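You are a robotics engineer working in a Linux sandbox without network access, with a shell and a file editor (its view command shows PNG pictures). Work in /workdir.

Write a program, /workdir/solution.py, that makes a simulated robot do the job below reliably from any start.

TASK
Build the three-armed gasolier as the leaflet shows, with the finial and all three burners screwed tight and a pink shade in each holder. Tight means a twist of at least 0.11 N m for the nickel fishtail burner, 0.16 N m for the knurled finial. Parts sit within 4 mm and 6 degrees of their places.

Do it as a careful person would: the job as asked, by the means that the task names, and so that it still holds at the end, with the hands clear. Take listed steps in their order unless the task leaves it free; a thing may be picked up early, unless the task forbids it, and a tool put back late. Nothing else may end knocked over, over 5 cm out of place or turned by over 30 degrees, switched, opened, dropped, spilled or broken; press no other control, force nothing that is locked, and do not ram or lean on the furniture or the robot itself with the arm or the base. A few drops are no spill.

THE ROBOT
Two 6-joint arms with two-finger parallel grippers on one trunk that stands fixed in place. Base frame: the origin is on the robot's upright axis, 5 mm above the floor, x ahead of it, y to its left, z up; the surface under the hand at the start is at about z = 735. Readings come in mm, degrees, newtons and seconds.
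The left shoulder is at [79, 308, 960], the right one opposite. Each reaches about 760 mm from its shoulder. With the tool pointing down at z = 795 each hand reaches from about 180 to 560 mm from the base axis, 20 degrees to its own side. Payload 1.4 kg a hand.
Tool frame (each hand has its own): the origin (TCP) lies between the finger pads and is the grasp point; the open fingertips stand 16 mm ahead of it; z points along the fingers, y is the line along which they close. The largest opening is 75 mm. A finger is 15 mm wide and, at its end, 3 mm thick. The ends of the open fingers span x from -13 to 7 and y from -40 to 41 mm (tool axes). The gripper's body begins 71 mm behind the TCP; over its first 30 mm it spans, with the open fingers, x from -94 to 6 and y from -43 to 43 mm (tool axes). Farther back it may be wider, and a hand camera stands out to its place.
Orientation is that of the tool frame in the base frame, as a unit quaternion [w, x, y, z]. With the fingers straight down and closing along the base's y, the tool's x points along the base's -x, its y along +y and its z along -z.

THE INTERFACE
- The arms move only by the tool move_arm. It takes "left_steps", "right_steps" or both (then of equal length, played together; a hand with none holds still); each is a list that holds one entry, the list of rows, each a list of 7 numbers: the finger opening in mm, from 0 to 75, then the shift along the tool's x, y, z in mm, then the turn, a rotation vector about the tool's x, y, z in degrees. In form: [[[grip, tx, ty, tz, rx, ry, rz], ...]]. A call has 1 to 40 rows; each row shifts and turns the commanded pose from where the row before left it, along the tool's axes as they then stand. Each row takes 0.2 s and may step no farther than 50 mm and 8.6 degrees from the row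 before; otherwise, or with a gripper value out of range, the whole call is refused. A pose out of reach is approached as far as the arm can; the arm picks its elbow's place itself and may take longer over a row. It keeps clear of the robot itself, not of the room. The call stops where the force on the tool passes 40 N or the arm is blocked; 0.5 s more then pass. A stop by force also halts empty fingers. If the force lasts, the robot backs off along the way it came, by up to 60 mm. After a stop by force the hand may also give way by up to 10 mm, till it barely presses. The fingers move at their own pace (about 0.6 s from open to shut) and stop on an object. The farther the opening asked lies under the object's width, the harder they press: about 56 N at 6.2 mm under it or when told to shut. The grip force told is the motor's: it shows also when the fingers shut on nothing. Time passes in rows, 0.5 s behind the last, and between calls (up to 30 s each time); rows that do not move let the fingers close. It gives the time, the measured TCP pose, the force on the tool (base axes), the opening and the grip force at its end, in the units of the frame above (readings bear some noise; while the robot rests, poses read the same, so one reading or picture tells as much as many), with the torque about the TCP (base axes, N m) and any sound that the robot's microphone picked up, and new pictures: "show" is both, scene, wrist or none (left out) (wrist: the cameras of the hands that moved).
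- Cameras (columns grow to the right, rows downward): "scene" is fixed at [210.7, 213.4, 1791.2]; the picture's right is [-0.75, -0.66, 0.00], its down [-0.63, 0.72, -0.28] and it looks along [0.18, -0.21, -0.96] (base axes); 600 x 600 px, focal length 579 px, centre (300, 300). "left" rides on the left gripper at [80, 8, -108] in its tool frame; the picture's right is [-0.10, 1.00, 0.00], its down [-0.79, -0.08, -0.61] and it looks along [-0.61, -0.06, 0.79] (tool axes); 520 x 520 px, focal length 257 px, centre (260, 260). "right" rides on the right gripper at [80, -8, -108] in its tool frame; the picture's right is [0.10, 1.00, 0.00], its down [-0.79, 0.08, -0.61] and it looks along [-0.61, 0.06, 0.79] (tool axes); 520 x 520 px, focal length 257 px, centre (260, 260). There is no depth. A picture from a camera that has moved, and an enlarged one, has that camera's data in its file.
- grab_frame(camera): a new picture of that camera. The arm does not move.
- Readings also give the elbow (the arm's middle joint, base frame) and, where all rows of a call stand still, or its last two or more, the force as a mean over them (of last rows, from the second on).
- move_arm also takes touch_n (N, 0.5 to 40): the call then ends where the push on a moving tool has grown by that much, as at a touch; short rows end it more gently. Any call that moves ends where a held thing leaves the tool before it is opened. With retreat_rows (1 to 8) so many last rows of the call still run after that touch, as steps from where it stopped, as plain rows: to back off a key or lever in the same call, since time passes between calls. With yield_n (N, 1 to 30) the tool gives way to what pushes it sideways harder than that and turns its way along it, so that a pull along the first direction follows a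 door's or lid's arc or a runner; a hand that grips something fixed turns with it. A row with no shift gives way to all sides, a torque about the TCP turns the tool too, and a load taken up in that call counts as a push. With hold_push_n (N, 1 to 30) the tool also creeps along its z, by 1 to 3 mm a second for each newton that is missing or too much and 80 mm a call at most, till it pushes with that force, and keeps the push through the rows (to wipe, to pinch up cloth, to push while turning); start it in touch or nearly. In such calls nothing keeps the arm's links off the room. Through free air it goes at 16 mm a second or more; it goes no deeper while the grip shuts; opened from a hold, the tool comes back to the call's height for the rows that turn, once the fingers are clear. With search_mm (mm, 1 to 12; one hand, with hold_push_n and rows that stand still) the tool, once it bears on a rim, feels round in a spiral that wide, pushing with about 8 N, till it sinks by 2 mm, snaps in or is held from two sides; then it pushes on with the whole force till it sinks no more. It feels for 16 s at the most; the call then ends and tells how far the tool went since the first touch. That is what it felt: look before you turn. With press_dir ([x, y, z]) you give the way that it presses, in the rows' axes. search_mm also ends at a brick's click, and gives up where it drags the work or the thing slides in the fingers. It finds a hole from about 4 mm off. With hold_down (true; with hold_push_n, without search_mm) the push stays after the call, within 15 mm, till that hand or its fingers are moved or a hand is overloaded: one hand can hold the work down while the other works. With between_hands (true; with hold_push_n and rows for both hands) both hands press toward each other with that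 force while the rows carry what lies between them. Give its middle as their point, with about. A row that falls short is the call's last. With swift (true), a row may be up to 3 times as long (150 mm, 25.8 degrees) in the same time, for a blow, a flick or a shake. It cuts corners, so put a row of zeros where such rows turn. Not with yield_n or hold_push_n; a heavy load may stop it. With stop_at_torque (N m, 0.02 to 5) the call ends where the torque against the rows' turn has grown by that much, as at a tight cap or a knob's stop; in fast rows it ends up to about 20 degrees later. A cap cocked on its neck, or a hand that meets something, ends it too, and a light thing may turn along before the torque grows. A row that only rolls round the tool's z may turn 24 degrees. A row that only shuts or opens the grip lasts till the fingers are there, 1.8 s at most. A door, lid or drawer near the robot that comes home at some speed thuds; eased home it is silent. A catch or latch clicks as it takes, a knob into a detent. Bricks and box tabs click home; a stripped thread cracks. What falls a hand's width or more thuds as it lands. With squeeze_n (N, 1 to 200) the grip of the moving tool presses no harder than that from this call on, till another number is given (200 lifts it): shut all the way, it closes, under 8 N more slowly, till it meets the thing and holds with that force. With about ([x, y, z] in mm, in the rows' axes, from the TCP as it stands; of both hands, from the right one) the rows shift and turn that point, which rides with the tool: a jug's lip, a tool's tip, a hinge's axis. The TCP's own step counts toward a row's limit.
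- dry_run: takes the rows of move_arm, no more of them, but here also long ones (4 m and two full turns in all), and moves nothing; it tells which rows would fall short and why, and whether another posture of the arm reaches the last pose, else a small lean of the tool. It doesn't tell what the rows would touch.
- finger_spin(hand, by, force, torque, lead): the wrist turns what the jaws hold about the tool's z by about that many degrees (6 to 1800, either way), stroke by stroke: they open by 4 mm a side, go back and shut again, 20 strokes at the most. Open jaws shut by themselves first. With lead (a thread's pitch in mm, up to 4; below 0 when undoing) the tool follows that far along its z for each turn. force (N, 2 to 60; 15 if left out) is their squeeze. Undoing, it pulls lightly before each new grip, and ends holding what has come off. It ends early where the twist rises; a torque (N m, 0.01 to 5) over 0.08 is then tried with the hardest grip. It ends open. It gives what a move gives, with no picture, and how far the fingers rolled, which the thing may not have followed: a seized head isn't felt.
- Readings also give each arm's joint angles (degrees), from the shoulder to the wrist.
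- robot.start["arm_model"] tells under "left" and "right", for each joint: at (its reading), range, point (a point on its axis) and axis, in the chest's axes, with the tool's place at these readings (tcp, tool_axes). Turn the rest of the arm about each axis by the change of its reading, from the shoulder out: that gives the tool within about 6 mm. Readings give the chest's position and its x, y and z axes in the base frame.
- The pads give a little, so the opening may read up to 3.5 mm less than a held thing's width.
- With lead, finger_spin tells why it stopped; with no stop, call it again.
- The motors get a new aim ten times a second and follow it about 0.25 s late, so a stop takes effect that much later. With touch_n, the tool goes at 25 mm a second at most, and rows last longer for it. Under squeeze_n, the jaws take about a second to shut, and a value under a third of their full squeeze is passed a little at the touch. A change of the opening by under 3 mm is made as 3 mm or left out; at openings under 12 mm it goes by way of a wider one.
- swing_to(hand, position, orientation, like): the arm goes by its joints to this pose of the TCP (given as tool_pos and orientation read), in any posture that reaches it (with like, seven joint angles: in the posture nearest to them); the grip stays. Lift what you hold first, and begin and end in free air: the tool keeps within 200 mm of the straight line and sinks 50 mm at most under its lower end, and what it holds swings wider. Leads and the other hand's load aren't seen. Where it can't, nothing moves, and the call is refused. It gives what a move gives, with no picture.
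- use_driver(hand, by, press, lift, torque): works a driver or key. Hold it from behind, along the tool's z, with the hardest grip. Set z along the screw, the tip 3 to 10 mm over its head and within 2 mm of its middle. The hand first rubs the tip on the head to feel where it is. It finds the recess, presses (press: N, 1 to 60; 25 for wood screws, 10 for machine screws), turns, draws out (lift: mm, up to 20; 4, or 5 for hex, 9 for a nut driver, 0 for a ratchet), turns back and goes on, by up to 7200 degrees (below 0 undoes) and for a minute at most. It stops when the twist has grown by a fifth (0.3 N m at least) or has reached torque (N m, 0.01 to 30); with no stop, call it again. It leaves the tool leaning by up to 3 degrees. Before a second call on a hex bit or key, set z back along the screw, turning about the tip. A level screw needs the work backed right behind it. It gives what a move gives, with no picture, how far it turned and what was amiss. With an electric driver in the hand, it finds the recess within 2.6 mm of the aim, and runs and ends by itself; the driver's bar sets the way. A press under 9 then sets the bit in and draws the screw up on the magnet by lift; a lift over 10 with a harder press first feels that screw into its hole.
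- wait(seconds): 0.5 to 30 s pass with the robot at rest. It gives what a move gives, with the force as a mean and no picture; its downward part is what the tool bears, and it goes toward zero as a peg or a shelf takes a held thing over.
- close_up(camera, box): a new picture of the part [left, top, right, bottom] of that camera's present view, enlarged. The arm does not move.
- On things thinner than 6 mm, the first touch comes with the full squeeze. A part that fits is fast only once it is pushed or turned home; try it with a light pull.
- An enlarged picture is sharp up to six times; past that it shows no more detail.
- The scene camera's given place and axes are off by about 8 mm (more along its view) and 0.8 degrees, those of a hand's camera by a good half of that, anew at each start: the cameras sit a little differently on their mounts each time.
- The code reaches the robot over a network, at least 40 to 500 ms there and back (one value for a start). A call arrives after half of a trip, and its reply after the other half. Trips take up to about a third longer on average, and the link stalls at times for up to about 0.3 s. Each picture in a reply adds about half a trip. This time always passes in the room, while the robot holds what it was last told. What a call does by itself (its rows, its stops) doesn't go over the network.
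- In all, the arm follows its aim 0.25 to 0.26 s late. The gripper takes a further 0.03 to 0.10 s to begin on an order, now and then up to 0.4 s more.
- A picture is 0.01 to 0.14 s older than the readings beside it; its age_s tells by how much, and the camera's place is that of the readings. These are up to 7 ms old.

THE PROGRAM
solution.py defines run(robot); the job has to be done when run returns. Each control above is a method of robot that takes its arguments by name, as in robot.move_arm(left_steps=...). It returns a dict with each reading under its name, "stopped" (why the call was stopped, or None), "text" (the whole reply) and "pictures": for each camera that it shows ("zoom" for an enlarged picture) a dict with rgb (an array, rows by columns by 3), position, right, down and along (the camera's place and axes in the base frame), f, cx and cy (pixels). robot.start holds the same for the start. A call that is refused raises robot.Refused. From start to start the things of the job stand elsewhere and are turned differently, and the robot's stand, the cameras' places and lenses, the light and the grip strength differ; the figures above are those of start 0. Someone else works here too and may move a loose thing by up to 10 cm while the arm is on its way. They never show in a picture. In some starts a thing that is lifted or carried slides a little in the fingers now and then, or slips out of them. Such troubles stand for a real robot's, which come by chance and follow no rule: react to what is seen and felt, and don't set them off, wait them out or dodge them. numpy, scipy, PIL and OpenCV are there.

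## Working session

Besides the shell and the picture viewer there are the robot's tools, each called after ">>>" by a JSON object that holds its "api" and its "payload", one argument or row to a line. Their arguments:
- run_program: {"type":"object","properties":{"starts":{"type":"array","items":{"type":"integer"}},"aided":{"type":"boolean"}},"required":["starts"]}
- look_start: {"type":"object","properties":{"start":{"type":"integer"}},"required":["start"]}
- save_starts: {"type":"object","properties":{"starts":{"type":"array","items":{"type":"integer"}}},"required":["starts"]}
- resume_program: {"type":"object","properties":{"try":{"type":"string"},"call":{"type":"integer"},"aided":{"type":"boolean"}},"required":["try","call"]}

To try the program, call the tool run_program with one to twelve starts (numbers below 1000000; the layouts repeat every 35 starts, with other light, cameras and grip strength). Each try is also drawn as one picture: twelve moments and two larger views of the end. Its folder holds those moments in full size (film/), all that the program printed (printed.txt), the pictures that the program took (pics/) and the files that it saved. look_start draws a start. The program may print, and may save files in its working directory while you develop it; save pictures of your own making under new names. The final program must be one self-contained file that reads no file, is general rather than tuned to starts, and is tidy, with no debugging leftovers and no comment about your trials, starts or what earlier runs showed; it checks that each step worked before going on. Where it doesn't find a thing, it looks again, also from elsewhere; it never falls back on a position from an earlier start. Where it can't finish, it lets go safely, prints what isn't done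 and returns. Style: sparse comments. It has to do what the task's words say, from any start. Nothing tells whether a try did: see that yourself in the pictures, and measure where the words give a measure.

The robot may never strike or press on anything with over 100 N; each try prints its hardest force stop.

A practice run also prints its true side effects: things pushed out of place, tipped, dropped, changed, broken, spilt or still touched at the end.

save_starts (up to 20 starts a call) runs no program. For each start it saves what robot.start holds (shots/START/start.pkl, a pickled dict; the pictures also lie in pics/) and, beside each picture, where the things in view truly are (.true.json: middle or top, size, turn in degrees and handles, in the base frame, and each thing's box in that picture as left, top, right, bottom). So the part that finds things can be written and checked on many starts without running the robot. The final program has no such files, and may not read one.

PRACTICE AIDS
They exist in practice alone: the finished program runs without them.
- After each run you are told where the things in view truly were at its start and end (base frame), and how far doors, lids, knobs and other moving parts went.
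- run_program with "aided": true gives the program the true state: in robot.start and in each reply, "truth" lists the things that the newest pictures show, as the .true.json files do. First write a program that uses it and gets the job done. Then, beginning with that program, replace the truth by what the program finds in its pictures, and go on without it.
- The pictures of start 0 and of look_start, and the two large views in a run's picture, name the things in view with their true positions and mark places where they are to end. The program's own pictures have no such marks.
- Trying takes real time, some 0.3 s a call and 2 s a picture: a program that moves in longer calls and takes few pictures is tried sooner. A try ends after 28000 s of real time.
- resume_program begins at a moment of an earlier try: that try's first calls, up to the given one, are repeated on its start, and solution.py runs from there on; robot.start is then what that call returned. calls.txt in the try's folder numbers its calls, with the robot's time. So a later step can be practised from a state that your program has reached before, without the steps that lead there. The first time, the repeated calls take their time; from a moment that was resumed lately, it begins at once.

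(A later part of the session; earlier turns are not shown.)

```bash
cd /workdir && cat src/parts.py src/world.py
```

```text
# ---- The parts and the gripper, in mm. Each part has its origin at the middle of its underside.

SOCKET_OUT, SOCKET_FLOOR, SOCKET_TOP, ROD_TOP = 20.0, 67.1, 91.1, 133.6
STUD_OUT, STUD_FLOOR, STUD_TOP, BLOCK_TOP = 84.65, 42.2, 55.1, 38.7
HOLDER_FLOOR, COVER_TOP, BOARD_TOP, BOARDS_APART = 3.05, 14.9, 9.0, 571.0
SOCKETS = [pose(rot([0, 0, a])) @ pose(None, (SOCKET_OUT, 0, SOCKET_FLOOR)) for a in (0, 120, 240)]
COUNT = {'stand': 1, 'arm': 3, 'cover': 1, 'finial': 1, 'holder': 3, 'burner': 3, 'shade': 3}


def stand_solids():
    solids = [Lathe([0, 0, 62.2, 0, 62, 4.7, 51.1, 12.3, 30, 15, 30.1, 17.8, 16, 22, 11, 25, 15, 30.6, 16.8, 37.5,
                     15.2, 44.6, 10.5, 50.9, 23.5, 59, 31.8, 60.9, 31.9, 67, 12.3, 67, 12.5, 91, 2.75, 91.1,
                     2.7, 132.2, 1.7, ROD_TOP, 0, ROD_TOP], spacing=1.5)]
    depth = SOCKET_TOP - SOCKET_FLOOR
    for T in SOCKETS:
        solids += [Hull(slab((9.5, 9.5, 0), (9.5, 9.5, depth), T=T), 1.5),
                   Hull(slab((6.3, 6.3, depth), (5.2, 5.2, depth - 1.4), T=T), 1.5, hollow=True),
                   Hull(slab((5.2, 5.2, 0), (5.2, 5.2, depth - 1.4), T=T), 1.5, hollow=True)]
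    return solids


def board_solids():
    return [Hull(slab((145, 135, 0), (145, 135, BOARD_TOP - 0.4)), 8),
            Hull(slab((140.2, 130.2, 1), (140.2, 130.2, BOARD_TOP)), 8)]


RACK_SOCKETS = Shape([Hull(slab((12.1, 12.1, 8), (12.1, 12.1, 27.2), T=pose(None, (x, 50, 0))), 2.5)
                      for x in (-95, -25, 45)])
SHAPES = {
    'stand': Shape(stand_solids()),
    'nipple': Shape([Hull(slab((18, 5, 4), (18, 5, 15), T=pose(None, (64, 0, 0))), np.inf)]),
    'arm': Shape([
        Lathe([0, 29.5, 5.2, 30, 9, 35.9, 10.75, 38, 11.05, STUD_FLOOR, 3.85, 42.5, 3.9, 52.6, 2.95, STUD_TOP,
               0, STUD_TOP], STUD_OUT),
        Hull(slab((7.27, 7.27, 24), (7.27, 7.27, BLOCK_TOP))),
        Hull(slab((4.2, 4.2, 0), (4.97, 4.97, 0.7), (4.97, 4.97, 25))),
        Tube([7, 31.4, 28, 31.55, 33.1, 30.05, 37.1, 26.55, 46.6, 12.55, 50.5, 9.3, 55.6, 7.75, 72.8, 7.9,
              78.8, 9.6, 83.3, 14.25, 84.8, 19.85, 84.8, 30], 4.35)]),
    'cover': Shape([Lathe([3.2, 0, 28.9, 0, 29, 8.15, 22.6, 12.3, 10.4, 14.3, 3.15, COVER_TOP])]),
    'finial': Shape([Lathe([0, 10, 3.1, 10, 3.2, 1.15, 4.3, 0, 8.95, 0, 12, 3, 12, 13.05, 5.85, 16.05, 7.95, 21,
                            5.85, 27.2, 1.45, 34, 0, 34], spacing=1.0)]),
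    'holder': Shape([Lathe([5.15, 0, 22, 0, 24.25, 2.6, 25.55, 15.15, 22.8, 15.25, 21.65, 13.4, 21.7, HOLDER_FLOOR,
                            4.15, HOLDER_FLOOR])]),
    'burner': Shape([Lathe([0, 10, 4.15, 10, 4.25, 1.15, 5.3, 0, 8.55, 0, 9.2, 11.8, 9.9, 16.3, 9.85, 24.8, 9.65, 27,
                            4.5, 29.2, 4.05, 35.2, 2.65, 37.05, 0, 37.05], spacing=1.0)]),
    'shade': Shape([Lathe([18.6, 0, 19.8, 0, 20.95, 0.9, 21.1, 14.4, 24.95, 20.4, 28.45, 31.9, 28.5, 44.4, 26.15, 55.5,
                           26.4, 63.8, 29.05, 68.2, 26.45, 68.2, 24.2, 62.4, 23.55, 54.7, 25.7, 43, 25.7, 32,
                           22.5, 20.5, 18.6, 13.9])]),
    'board': Shape(board_solids()),
    'rack': Shape(board_solids() + RACK_SOCKETS.solids),
    'leaflet': Shape([Hull([(x + d, y, z) for x, z in ((0, 0), (148, 265)) for y in (-210, 210) for d in (0, 3)], 8),
                      Hull([(x, y, z) for x, z in ((3, 0), (193, 0), (120, 205)) for y in (-170, 170)], np.inf)]),
}

# Sections of a finger: z, then its span in x, then its span in y from the gripping face.
FINGER_SECTIONS = [(15.5, -5.5, 5.8, 0.05, 2.9), (-9.6, -28, 6.2, 0.6, 7), (-26, -48, 6.9, 1.2, 12.7),
                   (-41, -69, 7.4, 1, 18.8), (-46, -94, 7.4, 1, 20.7), (-60, -94, 7.4, 1, 24)]


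def finger_shape(side):
    rings = [[(x, side * y, s[0]) for x in s[1:3] for y in s[3:]] for s in FINGER_SECTIONS]
    return Shape([Hull(a + b, 1.0 if i < 3 else 6.0) for i, (a, b) in enumerate(zip(rings, rings[1:]))])


def camera_mount(hand):
    s = SIDE[hand]
    return pose(rot([0, 0, 5.7 * s]) @ rot([0, -37.6, 0]) @ rot([0, 0, 90]), (80, 8 * s, -108))


def palm_shape(hand):
    y = 8 * SIDE[hand]
    return Shape([Hull(slab((51, 44, -56), (51, 44, -77), T=pose(None, (-44, 0, 0))), 6),
                  Lathe([0, -197, 30, -197, 30, -75, 0, -75], -44, 6),
                  Hull(slab((11, 14, -75), (11, 14, -104), T=pose(None, (-84, 0, 0))), 6),
                  Hull(slab((11, 11, -21), (11, 11, 1), T=camera_mount(hand)), 6),
                  Hull([(x, y * (x > 0) + a, b - 117) for x in (-16, 80) for a in (-4, 4) for b in (-4, 4)], 6)])


FINGERS = {side: finger_shape(side) for side in (1, -1)}
PALMS = {hand: palm_shape(hand) for hand in HANDS}


def crate(x, y, z):
    return Shape([Hull([(a, b, c) for a in x for b in y for c in z], np.inf)])


PLATE = crate((-137, 163), (-440, 440), (800, 859))
TRUNK = [crate((-150, 180), (-457, 457), (788, 874)), crate((-75, 15), (-45, 45), (859, 1800))] + [
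    crate((0, 128), (232 * s, 368 * s), (859, 990)) for s in (1, -1)]
# What else stands on the table, and the wall, counted from midway between the two boards.
TABLE_EDGE = -190.0
FURNITURE = [crate((-900, 900), (-700, -622), (0, 900)), crate((98, 265), (430, 600), (0, 25)),
             crate((108, 255), (442, 590), (0, 230)), crate((312, 480), (418, 600), (0, 260)),
             crate((310, 480), (-590, -420), (0, 30)), crate((345, 440), (-590, -455), (0, 330))]


@lru_cache(None)
def gripper_balls(hand):
    """Balls that cover a gripper with some room to spare: centre, radius, and the finger that each rides on."""
    balls, sections = [], np.array(FINGER_SECTIONS)[::-1].T
    for z in (14, 10, 4.5, -2, -9.6, -18, -28, -40, -54):
        back, front, inner, outer = (np.interp(z, sections[0], row) for row in sections[1:])
        r = (outer - inner) / 2
        balls += [(x, s * (inner + r), z, r + 0.03 * (14 - z), s) for s in (1, -1)
                  for x in np.linspace(back + 0.8 * r, front - 0.8 * r, 3 if z > 0 else 5)]
    balls += [(x, y, -67, 17, 0) for x in (-83, -57, -31, -5) for y in (-32, 0, 32)]
    balls += [(-44, 0, z, 36, 0) for z in (-100, -135, -170, -185)] + [(-82, 0, -92, 21, 0)]
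    balls += [(x, 0.1 * x * SIDE[hand], -117, 12, 0) for x in (5, 25, 45, 65)]
    return np.array(balls + [(*apply(camera_mount(hand), (0, 0, -10)), 23, 0)])


def link_balls(hand, points, axes):
    """Centres and radii of balls that cover an arm, from its joint points and axes."""
    _, shoulder, elbow, knuckle, wrist, _ = np.moveaxis(points, -2, 0)
    ahead = SIDE[hand] * axes[..., 4, :]
    balls = [(shoulder + (elbow - shoulder) * t, 48) for t in np.linspace(0, 1, 7)]
    balls += [(elbow + (knuckle - elbow) * t + np.cross(axes[..., 1, :], unit(knuckle - elbow)) * 48 * (1 - t), 42)
              for t in np.linspace(0.1, 1, 7)]
    balls += [(wrist + 68 * ahead, 43), ((wrist + knuckle) / 2 + 35 * ahead, 38)]
    return np.stack([b[0] for b in balls], -2), np.array([b[1] for b in balls], float)


# ---- One Kalman filter holds the errors of the arms and cameras together with the poses of all things.

JOINT_OFFSET, JOINT_OFFSET_SD = (0, 0.35, 0.1, 0.6, 0, 0), (0.3, 0.5, 0.5, 3, 1.8, 2.4)
JOINT_FLEX = np.array([0, 0.045, 0, 0.43, 0.76, 0])  # degrees to the N m
JOINT_LASH = np.array([0.15, 0.04, 0.01, 0.015, 0.05, 0.045])
JOINT_WANDER = np.array([0.09, 0.06, 0.06, 0.12, 0.12, 0.12])
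BOARDS = ('board', 'rack')
FIXTURES = BOARDS + ('leaflet',)
ROUND = ('cover', 'finial', 'holder', 'burner', 'shade')
AREAS = {'stand': 10000, 'arm': 1300, 'holder': 1700, 'cover': 2100, 'burner': 520, 'finial': 520, 'shade': 3600}

Fit = namedtuple('Fit', 'T weight rest edges share')


def about(centre, step):
    """A shift, and a turn about centre."""
    R = rot(step[3:])
    return pose(R, centre - R @ centre + step[:3])


def step_to(centre, T):
    return np.r_[apply(T, centre) - centre, rotvec(T[:3, :3])]


def twists(points, axes):
    return np.hstack([np.radians(np.cross(points, axes)), axes]).T


class Node:
    """A frame that rides on its parent. Its errors are counted in its own axes, about its centre."""

    def __init__(self, local, parent=None, centre=(0, 0, 0)):
        self.local, self.parent, self.centre = local, parent, np.array(centre, float)

    @property
    def T(self):
        return self.parent.T @ self.local if self.parent else self.local

    @property
    def place(self):
        return apply(self.T, self.centre)

    def twists(self):
        R = self.T[:3, :3]
        return np.hstack([np.vstack([R, 0 * R]), twists(self.place, R.T)])

    def correct(self, step):
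        self.local = self.local @ about(self.centre, step)


class Thing(Node):
    def __init__(self, kind, local, parent=None):
        super().__init__(local, parent, SHAPES[kind].middle * [kind == 'arm', 0, 1])
        self.kind, self.shape = kind, SHAPES[kind]
        self.belief = self.best_scale = 0.0
        self.seen = self.missed = -1
        self.searches, self.settled = 0, False

    def nearest(self, T):
        """Of the poses in which this thing looks the same as at T, the one nearest to its present pose."""
        if self.kind in ROUND:
            return pose(turning(self.T[:3, 2], T[:3, 2]) @ self.T[:3, :3], T[:3, 3])
        turns = SOCKETS if self.kind == 'stand' else SOCKETS[:1]
        return max((T @ pose(S[:3, :3]) for S in turns), key=lambda A: A[:3, 0] @ self.T[:3, 0])


class Hand(Node):
    """The true tool frame, from the motors' readings and the errors of the joints."""

    def __init__(self, name):
        foot = np.array([60, 300 * SIDE[name], 960])
        super().__init__(None, Node(about(foot, np.array([0, 0, 0, 0, -0.86, 0])), centre=foot))
        self.name, self.q, self.width, self.weight = name, None, 75.0, 0.0
        self.offset, self.wander, self.lash = np.array(JOINT_OFFSET, float), np.zeros(6), np.zeros(6)

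    def error(self, q):
        points, axes, T = arm_frames(self.name, q)
        masses = [(1.2, points[1:3].mean(0), 1), (1.0, points[2:4].mean(0), 2), (0.45, points[4], 3),
                  (0.9, apply(T, [-44, 0, -90]), 5), (self.weight / 9.81, T[:3, 3], 5)]
        torque = sum(kg * 9.81e-3 * (np.cross(UP, at - points) * axes).sum(1) * (np.arange(6) <= last)
                     for kg, at, last in masses)
        return self.offset + self.wander + JOINT_FLEX * torque

    def correct(self, step):
        self.offset, self.wander = self.offset + step[:6], self.wander + step[6:]
        self.joints = self.q + self.error(self.q) + self.lash
        self.points, self.axes, self.local = arm_frames(self.name, self.joints)

    def twists(self):
        base = self.parent.T
        return np.tile(twists(apply(base, self.points), self.axes @ base[:3, :3].T), 2)

    def solve(self, T):
        return joints_for(self.name, inv(self.parent.T) @ T, self.offset)

    def poses(self, joints):
        return self.parent.T @ arm_frames(self.name, joints)[2]

    def solids(self, T=None, width=None):
        T, width = self.T if T is None else T, self.width if width is None else width
        return [(PALMS[self.name], T)] + [(FINGERS[s], T @ pose(None, (0, s * width / 2, 0))) for s in (1, -1)]

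    def balls(self, joints=None):
        centres, radii = link_balls(self.name, *((self.points, self.axes) if joints is None
                                                 else arm_frames(self.name, joints)[:2]))
        return apply(self.parent.T, centres), radii

    def gripper(self, width):
        balls = gripper_balls(self.name)
        return balls[:, :3] + np.outer(balls[:, 4], (0, width / 2, 0)), balls[:, 3]


@lru_cache(None)
def rest_turns(kind):
    """The ways in which a part can lie on a level top."""
    if kind == 'arm':
        return [rot(v) for v in ([0, 3, 0], [0, -28, 0], [80, 0, 0], [-80, 0, 0])]
    tilts = {'stand': [0], 'finial': [0, 90, 113], 'burner': [0, 88], 'shade': [0, 76, 89, 180]}.get(kind, [0, 180])
    return [rot([0, tilt, 0]) for tilt in tilts]


class World:
    def __init__(self):
        self.slots, self.P = {}, np.zeros((0, 0))
        self.things, self.cameras, self.hints, self.looks = [], {}, [], 0
        self.hands = {name: Hand(name) for name in HANDS}
        for hand in self.hands.values():
            self.add(hand.parent, (12, 3, 3, 0.2, 0.4, 0.2))
            self.add(hand, np.r_[JOINT_OFFSET_SD, JOINT_WANDER])
        self.table = self.add(Node(pose(None, (0, 0, 740))), (0, 0, 8, 0, 0, 0))
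        self.nipple_votes = np.zeros(3)

    def add(self, node, sd):
        self.slots[node], node.prior = len(self.P) + np.arange(len(sd)), np.array(sd, float)
        self.P = block_diag(self.P, np.diag(np.square(sd)))
        if isinstance(node, Thing):
            self.things.append(node)
        return node

    def remove(self, thing):
        gone = self.slots.pop(thing)
        self.things.remove(thing)
        self.P = np.delete(np.delete(self.P, gone, 0), gone, 1)
        self.slots = {node: at - 6 * (at > gone[0]) for node, at in self.slots.items()}

    def all(self, *kinds):
        return [t for t in self.things if t.kind in kinds]

    def one(self, kind):
        return next(iter(self.all(kind)), None)

    def loose(self, *kinds):
        return [t for t in self.all(*(kinds or COUNT)) if t.parent is None and t.kind != 'stand']

    def lacking(self, kind):
        return sum(t.belief >= 1.3 or bool(t.parent) for t in self.all(kind)) < COUNT[kind]

    def held(self, hand):
        return next((t for t in self.things if t.parent is hand), None)

    def other(self, hand):
        return next(h for h in self.hands.values() if h is not hand)

    @property
    def level(self):
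        return self.table.local[2, 3]

    @property
    def room(self):
        """The frame on the table midway between the two boards."""
        a, b = self.one('board').T, self.one('rack').T
        y = unit(a[:3, 1] + b[:3, 1] + 2 * unit(b[:3, 3] - a[:3, 3]))
        return pose(np.column_stack([np.cross(y, UP), y, UP]), (a[:3, 3] + b[:3, 3]) / 2)

    def jacobian(self, node, against=None):
        """How the errors move a node against another one, or against the base, in the node's axes."""
        J = np.zeros((6, len(self.P)))
        for link, sign in ((node, 1), (against, -1)):
            while link:
                if link in self.slots:
                    J[:, self.slots[link]] += sign * link.twists()
                link = link.parent
        return np.linalg.solve(node.twists(), J)

    def covariance(self, node, against=None):
        J = self.jacobian(node, against)
        return J @ self.P @ J.T

    def update(self, H, misses, noise, gate=np.inf):
        S = H @ self.P @ H.T + noise
        if misses @ np.linalg.solve(S, misses) > gate:
            return False
        gain = np.linalg.solve(S, H @ self.P).T
        self.P -= gain @ S @ gain.T
        self.P, step = (self.P + self.P.T) / 2, gain @ misses
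        for node, at in self.slots.items():
            node.correct(step[at])
        return True

    def loosen(self, node, sd, frame=None):
< truncated lines 325-527 >
...um() < 12:
            return None
        if thing.kind not in FIXTURES:
            trial.correct(self.align(trial, edges, C))
        for reach in (60, 45, 30, 20, 14, 2.2, 1.6, 1.4) if thing.kind in FIXTURES else (4, 3, 2.2, 1.6, 1.4):
            if reach in (30, 4, 2.2):
                edges = self.edges(trial, others, 700)
            if edges[:, 9].sum() < 12:
                return None
            level = self.picture.at(NET_SCALE * depth) if reach > 4 else picture
            u, n, G = level.project_edges(inv(self.camera.T) @ trial.T, edges)
            if reach > 4:
                misses, sure = level.mask_edges(thing.kind, u, n, reach)
                sure *= edges[:, 9] * (edges[:, 2] < (10 if thing.kind == 'rack' else np.inf)) / (4 + (20 * misses / reach) ** 2)
            else:
                misses, sure = level.nearest_edges(u, n, reach)
            length = np.linalg.norm(np.diff(u, axis=0), axis=1)
            weight = np.sqrt(sure * min(0.5, np.median(length) / 8))
            J = np.hstack([G, np.radians(np.cross(edges[:, :3] - thing.centre, G))]) * weight[:, None]
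            T, moved = trial.T, step_to(thing.centre, inv(start) @ trial.T)
            trial.correct(np.linalg.solve(C @ J.T @ J + np.eye(6), C @ J.T @ (weight * misses) - moved))
        Q, L = np.linalg.qr(J)
        return Fit(T, L, Q.T @ (weight * misses), np.average(sure * (np.abs(misses) < 1.2), weights=0.3 + edges[:, 9]),
                   self.share(trial, others)[1] if thing.kind in COUNT else 1.0)

    def noise(self, thing, fit):
        """The noise of a fit, allowing for faults of the part's model."""
        depth, size = self.depth(thing), min(0.6 * thing.shape.radius, 80)
        way, fault = unit(apply(inv(thing.T), self.camera.place) - thing.centre), 0.1 + 0.15 * depth / self.picture.f
        fault *= 2 if thing.kind not in COUNT else max(1, 30 * depth / self.picture.f / thing.shape.radius)
        floor = fault ** 2 * block_diag(np.eye(3) + np.outer(way, way) * (0.6 * depth / size) ** 2,
                                        np.eye(3) * np.degrees(1 / size) ** 2)
        return (np.eye(6) + fit.weight @ floor @ fit.weight.T) * max(1, 0.36 / max(fit.edges, 0.1)) ** 4

    def use(self, thing, fit, gate=30):
        misses = fit.rest + fit.weight @ step_to(thing.centre, inv(thing.T) @ fit.T)
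        H = fit.weight @ self.world.jacobian(thing, self.camera)
        return self.world.update(H, misses, self.noise(thing, fit), gate)

    def rate(self, kind, poses, others, slide):
        """How well the silhouette of each pose covers the net's mask, after sliding it by up to so many mm."""
        shape, eye = SHAPES[kind], inv(self.camera.T)
        middle = apply(eye @ poses[0], shape.middle)
        level, across = self.picture.at(NET_SCALE * middle[2]), turning(UP, unit(middle)).T[:2]
        square = lambda n: (np.indices((n, n)).reshape(2, -1).T / (n - 1) * 2 - 1) @ across
        grid, slides = middle + 1.1 * shape.radius * square(36 if kind == 'arm' else 22), slide * square(11)
        back = np.linalg.inv(eye @ poses)
        ways, starts = unit(grid) @ back[:, :3, :3].transpose(0, 2, 1), np.repeat(back[:, None, :3, 3], len(grid), 1)
        far = shape.hit(starts.reshape(-1, 3), ways.reshape(-1, 3), np.inf).reshape(len(poses), -1, 1)
        met = np.isfinite(far)
        model = part_coordinates(kind, starts + ways * np.where(met, far, 0)) * met
        X = grid + slides[:, None]
        wide = middle + (1.1 * shape.radius + slide) * square(30)
        free = self.unhidden(apply(self.camera.T, wide), others)[cKDTree(wide).query(X)[1]]
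        share = level.read(level.mask(kind), X) * free
        told = np.stack([level.read(cells, X) for cells in level.cells[-2:]], -1)
        gain = 2 * share - 0.9 * free - 0.1 - 0.5 * share * (told ** 2).sum(2)
        score = (met[..., 0] @ gain.T - 0.5 * (model ** 2).sum(2) @ share.T
                 + model.reshape(len(poses), -1) @ (told * share[..., None]).reshape(len(slides), -1).T)
        area = AREAS[kind] / np.sum((grid[1] - grid[0]) ** 2)
        return score.max(1) / area, slides[score.argmax(1)] @ self.camera.T[:3, :3].T

    def merit(self, kind, fit, others):
        return fit.edges + 0.5 * self.rate(kind, fit.T[None], others, 0)[0][0]

    def search(self, kind, way, others, slide):
        """The best fit for a part that lies somehow on the table along that ray, with its merit."""
        shape, eye, world, poses = SHAPES[kind], self.camera.place, self.world, []
        for R in rest_turns(kind):
            height = R[2] @ shape.middle - (shape.corners @ R[2]).min()
            at = lambda z: eye + way * (z + height - eye[2]) / way[2]
            place = at(world.level if kind == 'stand' else world.ground(at(world.level + 5)[None])[0])
            yaws = range(0, 120, 15) if kind == 'stand' else range(0, 360, 10) if kind == 'arm' else range(0, 360, 20)
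            for yaw in yaws[:1 if abs(R[2, 2]) > 0.9999 and kind != 'stand' else None]:
                poses.append(pose(rot([0, 0, yaw]) @ R, place) @ pose(None, -shape.middle))
        poses, found, tried = np.array(poses), [(0.0, None)], []
        scores, slides = self.rate(kind, poses, others, slide)
        for i in np.argsort(-scores):
            T = pose(None, slides[i]) @ poses[i]
            if scores[i] < max(0.08, 0.6 * scores.max()) or len(tried) > 3:
                break
            if kind != 'stand':
                if any(np.abs((T - other)[:3, :3] * [kind == 'arm', 0, 1]).max() < 0.6 for other in tried):
                    continue
                tried.append(T)
            R, tilt = np.kron(np.eye(2), T[:3, :3]), 1.5 if kind == 'stand' else 9
            C = block_diag(6 * np.eye(3) + 30 * np.outer(way, way) / way[2] ** 2, np.diag([tilt, tilt, 7]) ** 2)
            fit = self.fit(Thing(kind, T), R.T @ C @ R, others)
            if fit and fit.share > (0.3 if fit.edges > 0.45 else 0.45):
                found.append((self.merit(kind, fit, others), fit))
        return max(found, key=lambda pair: pair[0])

    def adopt(self, thing, fit):
        """Takes a fit as a fresh start for a thing."""
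        world, T = self.world, thing.nearest(fit.T)
        fit = fit._replace(T=T, weight=fit.weight @ np.kron(np.eye(2), fit.T[:3, :3].T @ T[:3, :3]))
        world.put(thing, None, fit.T, (30, 30, 30, 10, 10, 10 * (thing.kind not in ROUND)))
        self.use(thing, fit, np.inf)
        under = world.ground(apply(thing.T, thing.shape.corners)) - world.level
        world.rest_on(thing, (under.min() + under.max()) / 2, 3 + under.std())
        thing.searches, thing.best_scale = 1, self.worth(thing, [t for t in world.things if t is not thing])

    def track(self, thing):
        """Finds a known thing again. Tells whether it is there; None where the picture cannot say."""
        world, scale = self.world, self.picture.f / self.depth(thing)
        others, C = [t for t in world.things if t is not thing], world.covariance(thing, self.camera)
        turn = 80 / thing.shape.radius
        C += np.diag([0.7, 0.7, 0.7, turn, turn, turn * (thing.kind not in ROUND)]) ** 2
        if thing.kind in FIXTURES:
            if scale < 0.45 or self.picture.size / scale < 280:
                return None
            fit = self.fit(thing, C + np.diag([8, 8, 0, 0, 0, 2]) ** 2, others)
            if fit and fit.edges > 0.25 and not self.use(thing, fit, 20) and fit.edges > 0.35:
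                world.loosen(thing, (6, 6, 0, 0, 0, 1.5))
                world.doubt(self.camera, 0.05)
                self.use(thing, fit, 60)
            return None
        shown, share = self.share(thing, others)
        if shown < (0.1 if thing.kind == 'stand' else 0.25) or scale * thing.shape.radius < 11:
            return None
        scale = min(scale, 3) * shown ** 2
        fit = self.fit(thing, C, others)
        alike = bool(fit and fit.share > (0.25 if thing.parent else 0.45))
        poor = not alike or fit.edges < 0.25
        if thing.parent and shown > 0.4 and (poor or fit.edges < 0.4) and scale > 0.6:
            wide = np.diag([4, 4, 4, min(3 * turn, 9), min(3 * turn, 9), 3 * (thing.kind not in ROUND)]) ** 2
            rival = self.fit(thing, C + wide, others)
            if rival and rival.edges > max(0.4, fit.edges + 0.1 if fit else 0):
                fit, alike = rival, True
        doubted = poor or thing.searches < 3 or scale > 1.3 * thing.best_scale
        if not thing.parent and shown > 0.6 and doubted and scale > min(1.0, 0.7 * thing.best_scale):
            merit, rival = self.search(thing.kind, unit(thing.place - self.camera.place), others, 12)
            thing.searches, thing.best_scale = thing.searches + 1, max(thing.best_scale, scale)
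            if rival and rival.edges > 0.25 and merit > (self.merit(thing.kind, fit, others) + 0.07 if alike else 0):
                self.adopt(thing, rival)
                return True
        if fit and (alike and fit.edges > 0.15 or fit.edges > 0.4):
            if self.use(thing, fit, 12):
                return True
            firm = self.fit(thing, world.covariance(thing, self.camera) + np.diag([0.1, 0.1, 0.1, 0, 0, 0]), others)
            if firm and firm.edges > fit.edges - 0.04:
                self.use(thing, firm, 20)
                return True
            if alike and fit.edges > 0.36 and shown > 0.4 and scale > min(1.0, 0.7 * thing.best_scale):
                world.loosen(thing, (2, 2, 2, 2 * turn, 2 * turn, 3 * (thing.kind not in ROUND)))
                world.doubt(self.camera, 0.03)
                thing.settled = False
                return self.use(thing, fit) or None
        return False if shown > 0.5 and share < 0.3 and not alike else None

    def discover(self, kind):
        """Explains patches of a kind's mask that no known thing covers, by new or moved parts."""
        world, eye, R = self.world, self.camera.place, self.camera.T[:3, :3]
        dip = max(0.3, -(R @ self.picture.rays(np.full(2, self.picture.size / 2)))[2])
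        level = self.picture.at(NET_SCALE * (eye[2] - world.level) / dip)
        rows, columns = np.nonzero(level.mask(kind) > 0.5)
        ways = level.rays(4.0 * np.column_stack([columns, rows]) + 1.5) @ R.T
        far = (eye[2] - world.level - 12) / np.maximum(-ways[:, 2], 0.01)
        points = eye + ways * far[:, None]
        known = [t for t in world.all('leaflet', 'nipple', *COUNT) if t.parent or t.seen == world.looks]
        left = np.zeros(level.mask(kind).shape, np.uint8)
        left[rows, columns] = 2 - (world.in_sight(eye, points + 60 * ways, known) & world.at_work(points))
        left = ((left == 1) & (cv2.dilate(left, None) == 1)).astype(np.uint8)
        patches = (cv2.connectedComponents(cv2.dilate(left, None))[1] * left)[rows, columns]
        areas = np.bincount(patches, (4 * far / level.f) ** 2 * (ways @ R[:, 2]) ** 3 * (patches > 0), 1)
        for patch in np.argsort(-areas)[:4]:
            own = patches == patch
            if areas[patch] < 0.3 * AREAS[kind]:
                break
            way = unit(ways[own].mean(0))
            if self.picture.f / far[own].mean() / (way @ R[:, 2]) * SHAPES[kind].radius < 12 or way[2] > -0.2:
                continue
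            slide = SHAPES[kind].radius * (0.3 if 0.7 < areas[patch] / AREAS[kind] < 1.4 else 0.6)
            merit, fit = self.search(kind, way, known + world.all('rack'), slide)
            if merit > 0.45 and fit.edges > 0.22:
                self.enter(kind, fit, merit)
                return True
            world.hints.append((kind, points[own].mean(0)))
        return False

    def enter(self, kind, fit, merit):
        world, thing = self.world, Thing(kind, fit.T)
        apart = lambda t: np.linalg.norm(t.place - thing.place)
        unseen = [t for t in world.all(kind) if not t.parent and t.seen < world.looks
                  and (apart(t) < 25 or t.missed > t.seen and apart(t) < 150 or kind == 'stand')]
        worth, thing = self.worth(thing, []), min(unseen, key=apart) if unseen else world.add(thing, np.zeros(6))
        if thing.missed > thing.seen or worth > 0.7 * thing.best_scale:
            self.adopt(thing, fit)
        thing.seen, thing.belief = world.looks, max(merit, thing.belief)
        if kind == 'stand' and not unseen:
            world.things.append(Thing('nipple', np.eye(4), thing))

    def find_nipple(self):
        world, stand = self.world, self.world.one('stand')
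        points = apply(stand.T, [72 * S[:3, 0] + 12 * UP for S in SOCKETS])
        level = self.picture.at(NET_SCALE * self.depth(stand))
        share = level.read(level.mask('stand'), apply(inv(self.camera.T), points))
        world.nipple_votes += (share - 0.15) * self.unhidden(points, world.all(*COUNT))
        world.one('nipple').local = pose(SOCKETS[world.nipple_votes.argmax()][:3, :3])

    def find_fingers(self):
        """The fingers' outlines tell how the camera sits on its hand."""
        hand = self.camera.parent
        for shape, T in hand.solids(np.eye(4))[1:]:
            finger = Node(T, hand, (-10, 0, -10))
            finger.kind, finger.shape = 'finger', shape
            fit = self.fit(finger, self.world.covariance(finger, self.camera), [])
            if fit and fit.edges > 0.35:
                self.use(finger, fit._replace(weight=fit.weight / 4, rest=fit.rest / 4))

    def study(self):
        """Brings the world up to date with this picture."""
        world = self.world
        for thing in sorted(world.all(*FIXTURES), key=lambda t: np.linalg.norm(t.place - self.camera.place)):
            self.track(thing)
        for kind in COUNT:
            for thing in sorted(world.all(kind), key=self.depth):
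                there = self.track(thing)
                if there:
                    thing.seen, thing.belief = world.looks, min(thing.belief + 0.5, 2.0)
                elif there is False:
                    thing.missed, thing.belief = world.looks, thing.belief - 1.1
            if kind == 'stand' and not any(t.seen > t.missed for t in world.all(kind)):
                self.discover(kind)
        for kind in tuple(COUNT)[1:]:
            for _ in range(COUNT[kind] - sum(bool(t.parent) or t.seen == world.looks for t in world.all(kind))):
                if not self.discover(kind):
                    break
        for thing in world.loose() + world.all('stand'):
            doubled = any(np.linalg.norm(t.place - thing.place) < 14 and (t.seen, t.belief) >= (thing.seen, thing.belief)
                          for t in world.all(*COUNT) if t is not thing)
            surplus = thing.belief < 1.3 and thing.seen < world.looks - 12 and not world.lacking(thing.kind)
            if (thing.belief < 0 or doubled or surplus) and thing.kind != 'stand':
                world.remove(thing)
            elif thing.seen == world.looks and not thing.settled and thing.searches > 1:
                world.settle(thing)
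        if world.one('stand') and world.one('stand').seen == world.looks:
            self.find_nipple()
```

```bash
cd /workdir && sed -n 200,410p src/world.py
```

```text
        return True

    def loosen(self, node, sd, frame=None):
        """The node may have moved by so much along and about its own axes, or those of another frame."""
        J = np.eye(6) if frame is None else np.linalg.solve(node.twists(), Node(frame).twists())
        self.P[np.ix_(self.slots[node], self.slots[node])] += J @ np.diag(np.square(sd)) @ J.T

    def pin(self, thing, T, sd):
        """The thing is known to have about this pose on its parent."""
        J = np.linalg.solve(Node(thing.T).twists(), thing.twists()) @ self.jacobian(thing, thing.parent)
        self.update(J, step_to(np.zeros(3), inv(thing.T) @ thing.nearest(T)), np.diag(np.square(sd)))

    def doubt(self, node, share):
        """Gives up some of what was learnt about a camera and its arm."""
        while node:
            at = self.slots[node]
            self.P[at, at] += (share * node.prior) ** 2
            node = node.parent

    def put(self, thing, parent, local, sd):
        """Forgets where a thing was."""
        at = self.slots[thing]
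        self.P[at] = self.P[:, at] = 0
        self.P[at, at] = np.square(sd)
        thing.parent, thing.local, thing.settled = parent, local, False

    def attach(self, thing, parent):
        A = np.eye(len(self.P))
        A[self.slots[thing]] = self.jacobian(thing, parent)
        self.P = A @ self.P @ A.T
        thing.local, thing.parent, thing.settled = inv(parent.T) @ thing.T if parent else thing.T, parent, False

    def read(self, reply):
        for name, hand in self.hands.items():
            q = np.delete(reply[name + '_joint angles'], 2)
            points, axes, T = arm_frames(name, q)
            J = twists(points - T[:3, 3], axes)[:3]
            q = q + J.T @ np.linalg.solve(J @ J.T + 4 * np.eye(3), reply[name + '_tool_pos'] - T[:3, 3])
            if hand.q is not None:
                hand.lash = np.clip(hand.lash - (q - hand.q), -JOINT_LASH, JOINT_LASH)
                self.stir(hand, np.abs(q - hand.q))
            hand.q, hand.width = q, reply[name + '_width']
            hand.correct(np.zeros(12))

    def stir(self, hand, moved):
        """A move leaves the joints a little differently than they read."""
        kept, at = np.exp(-moved.max() / 25 - np.clip(moved - 0.05, 0, 0.25)), self.slots[hand][6:]
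        self.P[at] *= kept[:, None]
        self.P[:, at] *= kept
        self.P[at, at] += (1 - kept ** 2) * JOINT_WANDER ** 2
        hand.wander = hand.wander * kept

    def view(self, name, data):
        if name not in self.cameras:
            axes = Rotation.from_matrix(np.column_stack([data[k] for k in ('right', 'down', 'along')]))
            T, hand = pose(axes.as_matrix(), data['position']), self.hands.get(name)
            if hand:
                T = inv(arm_frames(name, hand.q)[2]) @ T
            self.cameras[name] = self.add(Node(T, hand), (3, 3, 4.5, 0.3, 0.3, 0.3) if hand else (6, 6, 10, 0.6, 0.6, 0.6))
        self.looks += 1
        return View(self, self.cameras[name], Picture(data['rgb'], data['f'], (data['cx'] - 0.5, data['cy'] - 0.5)))

    def in_sight(self, eye, points, things, hands=None):
        """Whether nothing of these things and of the robot lies between each point and the eye."""
        length, way = np.linalg.norm(eye - points, axis=1) - 25, unit(eye - points)
        clear, solids = np.ones(len(points), bool), [(PLATE, np.eye(4))]
        solids += [(t.shape, raised(t.T, -3) if t.kind in BOARDS else t.T) for t in things]
        for hand in self.hands.values() if hands is None else hands:
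            solids += hand.solids()
            centres, radii = hand.balls()
            reach = np.clip(way @ (eye - centres).T, 0, length[:, None])
            clear &= (np.linalg.norm(eye - way[:, None] * reach[..., None] - centres, axis=2) > radii).all(1)
        for shape, T in solids:
            near = clear & (np.linalg.norm(np.cross(way, apply(T, shape.middle) - eye), axis=1) < shape.radius)
            if near.any():
                clear[near] = np.isinf(shape.hit(apply(inv(T), points[near]), way[near] @ T[:3, :3], length[near]))
        return clear

    def ground(self, points, margin=0.0):
        """The height of the table or board under each point, with the boards taken wider by margin."""
        height = np.full(points.shape[:-1], self.level)
        for board in self.all(*BOARDS):
            x = np.abs(apply(inv(board.T), points)[..., :2])
            height[(x < board.shape.high[:2] + margin).all(-1)] = self.level + BOARD_TOP
        return height

    def rest_on(self, thing, height, sd):
        """Its lowest point lies so high above the table."""
        T = thing.T
        low = thing.shape.corners[(thing.shape.corners @ T[2, :3]).argmin()]
        H = np.r_[T[2, :3], 0, 0, 0] @ self.jacobian(thing, self.table)
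        return self.update(H[None], np.array([self.level + height - apply(T, low)[2]]), np.eye(1) * sd ** 2, 16)

    def settle(self, thing):
        """Once a part is seen to lie clear of the boards' edges, it is known to rest level."""
        C, corners = self.covariance(thing, self.table), apply(thing.T, thing.shape.corners)
        low = corners[corners[:, 2] < corners[:, 2].min() + BOARD_TOP + 2]
        height = 0.0 if thing.kind == 'stand' else self.ground(low, 4).max() - self.level
        up = thing.T[2, :3]
        way = unit(np.r_[up[:2] + 1e-9, 0])
        miss = min((np.degrees(np.arccos(R[2, 2]) - np.arccos(np.clip(up[2], -1, 1))) for R in rest_turns(thing.kind)),
                   key=abs)
        axes = np.array([np.cross(way, UP), way])[:2 if abs(up[2]) > 0.9 else 1]
        if thing.kind != 'stand':
            crowded = any(t.shape.distance(apply(inv(t.T), corners[corners[:, 2] > low[:, 2].min() + 3])).min() < 2
                          for t in self.things if t is not thing)
            if (crowded or self.ground(low, -4).min() - self.level < height or thing.kind == 'arm'
                    or np.trace(axes @ C[3:, 3:] @ axes.T) > 6 or abs(miss) > 4):
                return
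        if self.update(axes @ self.jacobian(thing)[3:], np.r_[miss, 0][:len(axes)],
                       np.eye(len(axes)) * (0.1 if thing.kind == 'stand' else 0.5 if len(axes) > 1 else 1.5) ** 2, 12):
            thing.settled = self.rest_on(thing, height, 0.4)

    def at_work(self, points):
        """Whether points lie over the part of the table where the job's things can be."""
        x, y, _ = apply(inv(self.room), points).T
        return (x > TABLE_EDGE - 35) & (x < 400) & (y > -615) & (y < np.where(x < 95, 580, 430)) & (points[..., 0] < 900)

    def find_boards(self, views):
        """Matches the two parts boards, side by side, against what the views show on the table's plane."""
        grid = np.stack(np.meshgrid(np.arange(-100, 1000, 8), np.arange(-800, 900, 8), self.level + BOARD_TOP), -1)
        grid, shown = grid[:, :, 0], []
        for view in views:
            X, picture = apply(inv(view.camera.T), grid), view.picture
            steep = np.clip(-2 * unit(grid - view.camera.place)[..., 2], 0, 1) ** 2
            shown.append(picture.read(picture.mask('board'), X) * picture.shows(X) * steep)
        shown, best = np.max(shown, 0).astype('f4'), (0.35, None)
        around = grid[:141, :137] - grid[70, 68]
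        for yaw in range(-60, 61, 2):
            x = np.abs(around @ rot([0, 0, yaw]))
            pair = np.clip(np.minimum(145 - x[..., 0], 135 - np.abs(x[..., 1] - BOARDS_APART / 2)) / 16, 0, 1)
            match = cv2.filter2D(shown, -1, pair / pair.sum(), borderType=cv2.BORDER_CONSTANT)
            if match.max() > best[0]:
                best = match.max(), pose(rot([0, 0, yaw]), grid.reshape(-1, 3)[match.argmax()] - BOARD_TOP * UP)
        if best[1] is not None:
            for kind, x, y, sd in (('board', 0, -1, 15), ('rack', 0, 1, 15), ('leaflet', 210, 0, 25)):
                local = inv(self.table.T) @ best[1] @ pose(None, (x, y * BOARDS_APART / 2, 0))
                self.add(Thing(kind, local, self.table), (sd, sd, 0.2, 0.05, 0.05, sd / 5))
        return best[1] is not None


class View:
    """One picture, with the camera that took it."""

    def __init__(self, world, camera, picture):
        self.world, self.camera, self.picture = world, camera, picture

    def depth(self, thing):
        return max(apply(inv(self.camera.T), thing.place)[2], 300 if thing.kind in FIXTURES else 80)

    def unhidden(self, points, things):
        shown = self.picture.shows(apply(inv(self.camera.T), points))
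        shown[shown] = self.world.in_sight(self.camera.place, points[shown], things)
        return shown

    def edges(self, thing, others, most):
        edges = thing.shape.edges(apply(inv(thing.T), self.camera.place))
        edges = edges[self.picture.shows(apply(inv(self.camera.T) @ thing.T, edges[:, :3]))]
        edges = edges[::len(edges) // most + 1]
        return edges[self.unhidden(apply(thing.T, edges[:, :3] + 0.45 * edges[:, 6:9]), others + [thing])]

    def share(self, thing, others):
        """How much of a thing is in view, and how much of that looks like it."""
        points = apply(thing.T, thing.shape.skin(thing.shape.radius / 4))
        points = points[self.unhidden(points, others)]
        if not len(points):
            return 0.0, 0.0
        level = self.picture.at(NET_SCALE * self.depth(thing))
        return (len(points) / len(thing.shape.skin(thing.shape.radius / 4)),
                level.read(level.mask(thing.kind), apply(inv(self.camera.T), points)).mean())

    def worth(self, thing, others):
        return min(self.picture.f / self.depth(thing), 3) * self.share(thing, others)[0] ** 2

    def align(self, thing, edges, C):
        """Searches among the poses that C allows for the one whose outline suits the picture best."""
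        M, depth, rng = inv(self.camera.T) @ thing.T, self.depth(thing), np.random.default_rng(0)
        picture, level = self.picture.at(min(self.picture.f, 2 * depth)), self.picture.at(NET_SCALE * depth)
        _, n, G = picture.project_edges(M, edges)
        lever, outline = edges[:, :3] - thing.centre, edges[:, 9] > 0
        J, stiffness = np.hstack([G, np.radians(np.cross(lever, G))]), np.linalg.inv(C)
        mean, spread = np.zeros(6), 1.7 * C
        for _ in range(9):
            pixels = np.sqrt(((J @ spread) * J).sum(1).mean())
            if pixels < 0.8:
                break
            blur = 1.2 * 2 ** np.clip(np.round(np.log2(pixels / 2.4)), 0, 4)
            steps = mean + rng.normal(size=(200, 6)) @ np.linalg.cholesky(spread).T
            X = apply(M, lever @ rot(-steps[:, 3:]) + thing.centre + steps[:, None, :3])
            score = picture.agreement(picture.pixels(X), n, blur).mean(1) if blur < 6 else 0
            if thing.kind != 'finger':
                mask = cv2.GaussianBlur(level.mask(thing.kind), (0, 0), blur * level.f / picture.f / 4)
                X = X[:, outline]
                out = np.insert(n[outline], 2, 0, 1) * X[..., 2:] * (blur / picture.f + 2 / level.f)
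                score = score + 0.5 * (level.read(mask, X - out) - level.read(mask, X + out)).mean(1)
            best = steps[np.argsort(0.002 * ((steps @ stiffness) * steps).sum(1) - score)[:22]]
            mean, spread = best.mean(0), 0.2 * spread + 0.8 * (best - mean).T @ (best - mean) / len(best)
        return mean

    def fit(self, thing, C, others):
        """Fits a thing's edges to the picture, from where it is thought to be with covariance C."""
        start, depth, C = thing.T, self.depth(thing), C + 0.01 * np.eye(6)
        trial, picture = copy(thing), self.picture.at(min(self.picture.f, 3.2 * depth))
        trial.local, trial.parent = start, None
        edges = self.edges(trial, others, 300)
        if edges[:, 9].sum() < 12:
            return None
        if thing.kind not in FIXTURES:
            trial.correct(self.align(trial, edges, C))
        for reach in (60, 45, 30, 20, 14, 2.2, 1.6, 1.4) if thing.kind in FIXTURES else (4, 3, 2.2, 1.6, 1.4):
            if reach in (30, 4, 2.2):
```

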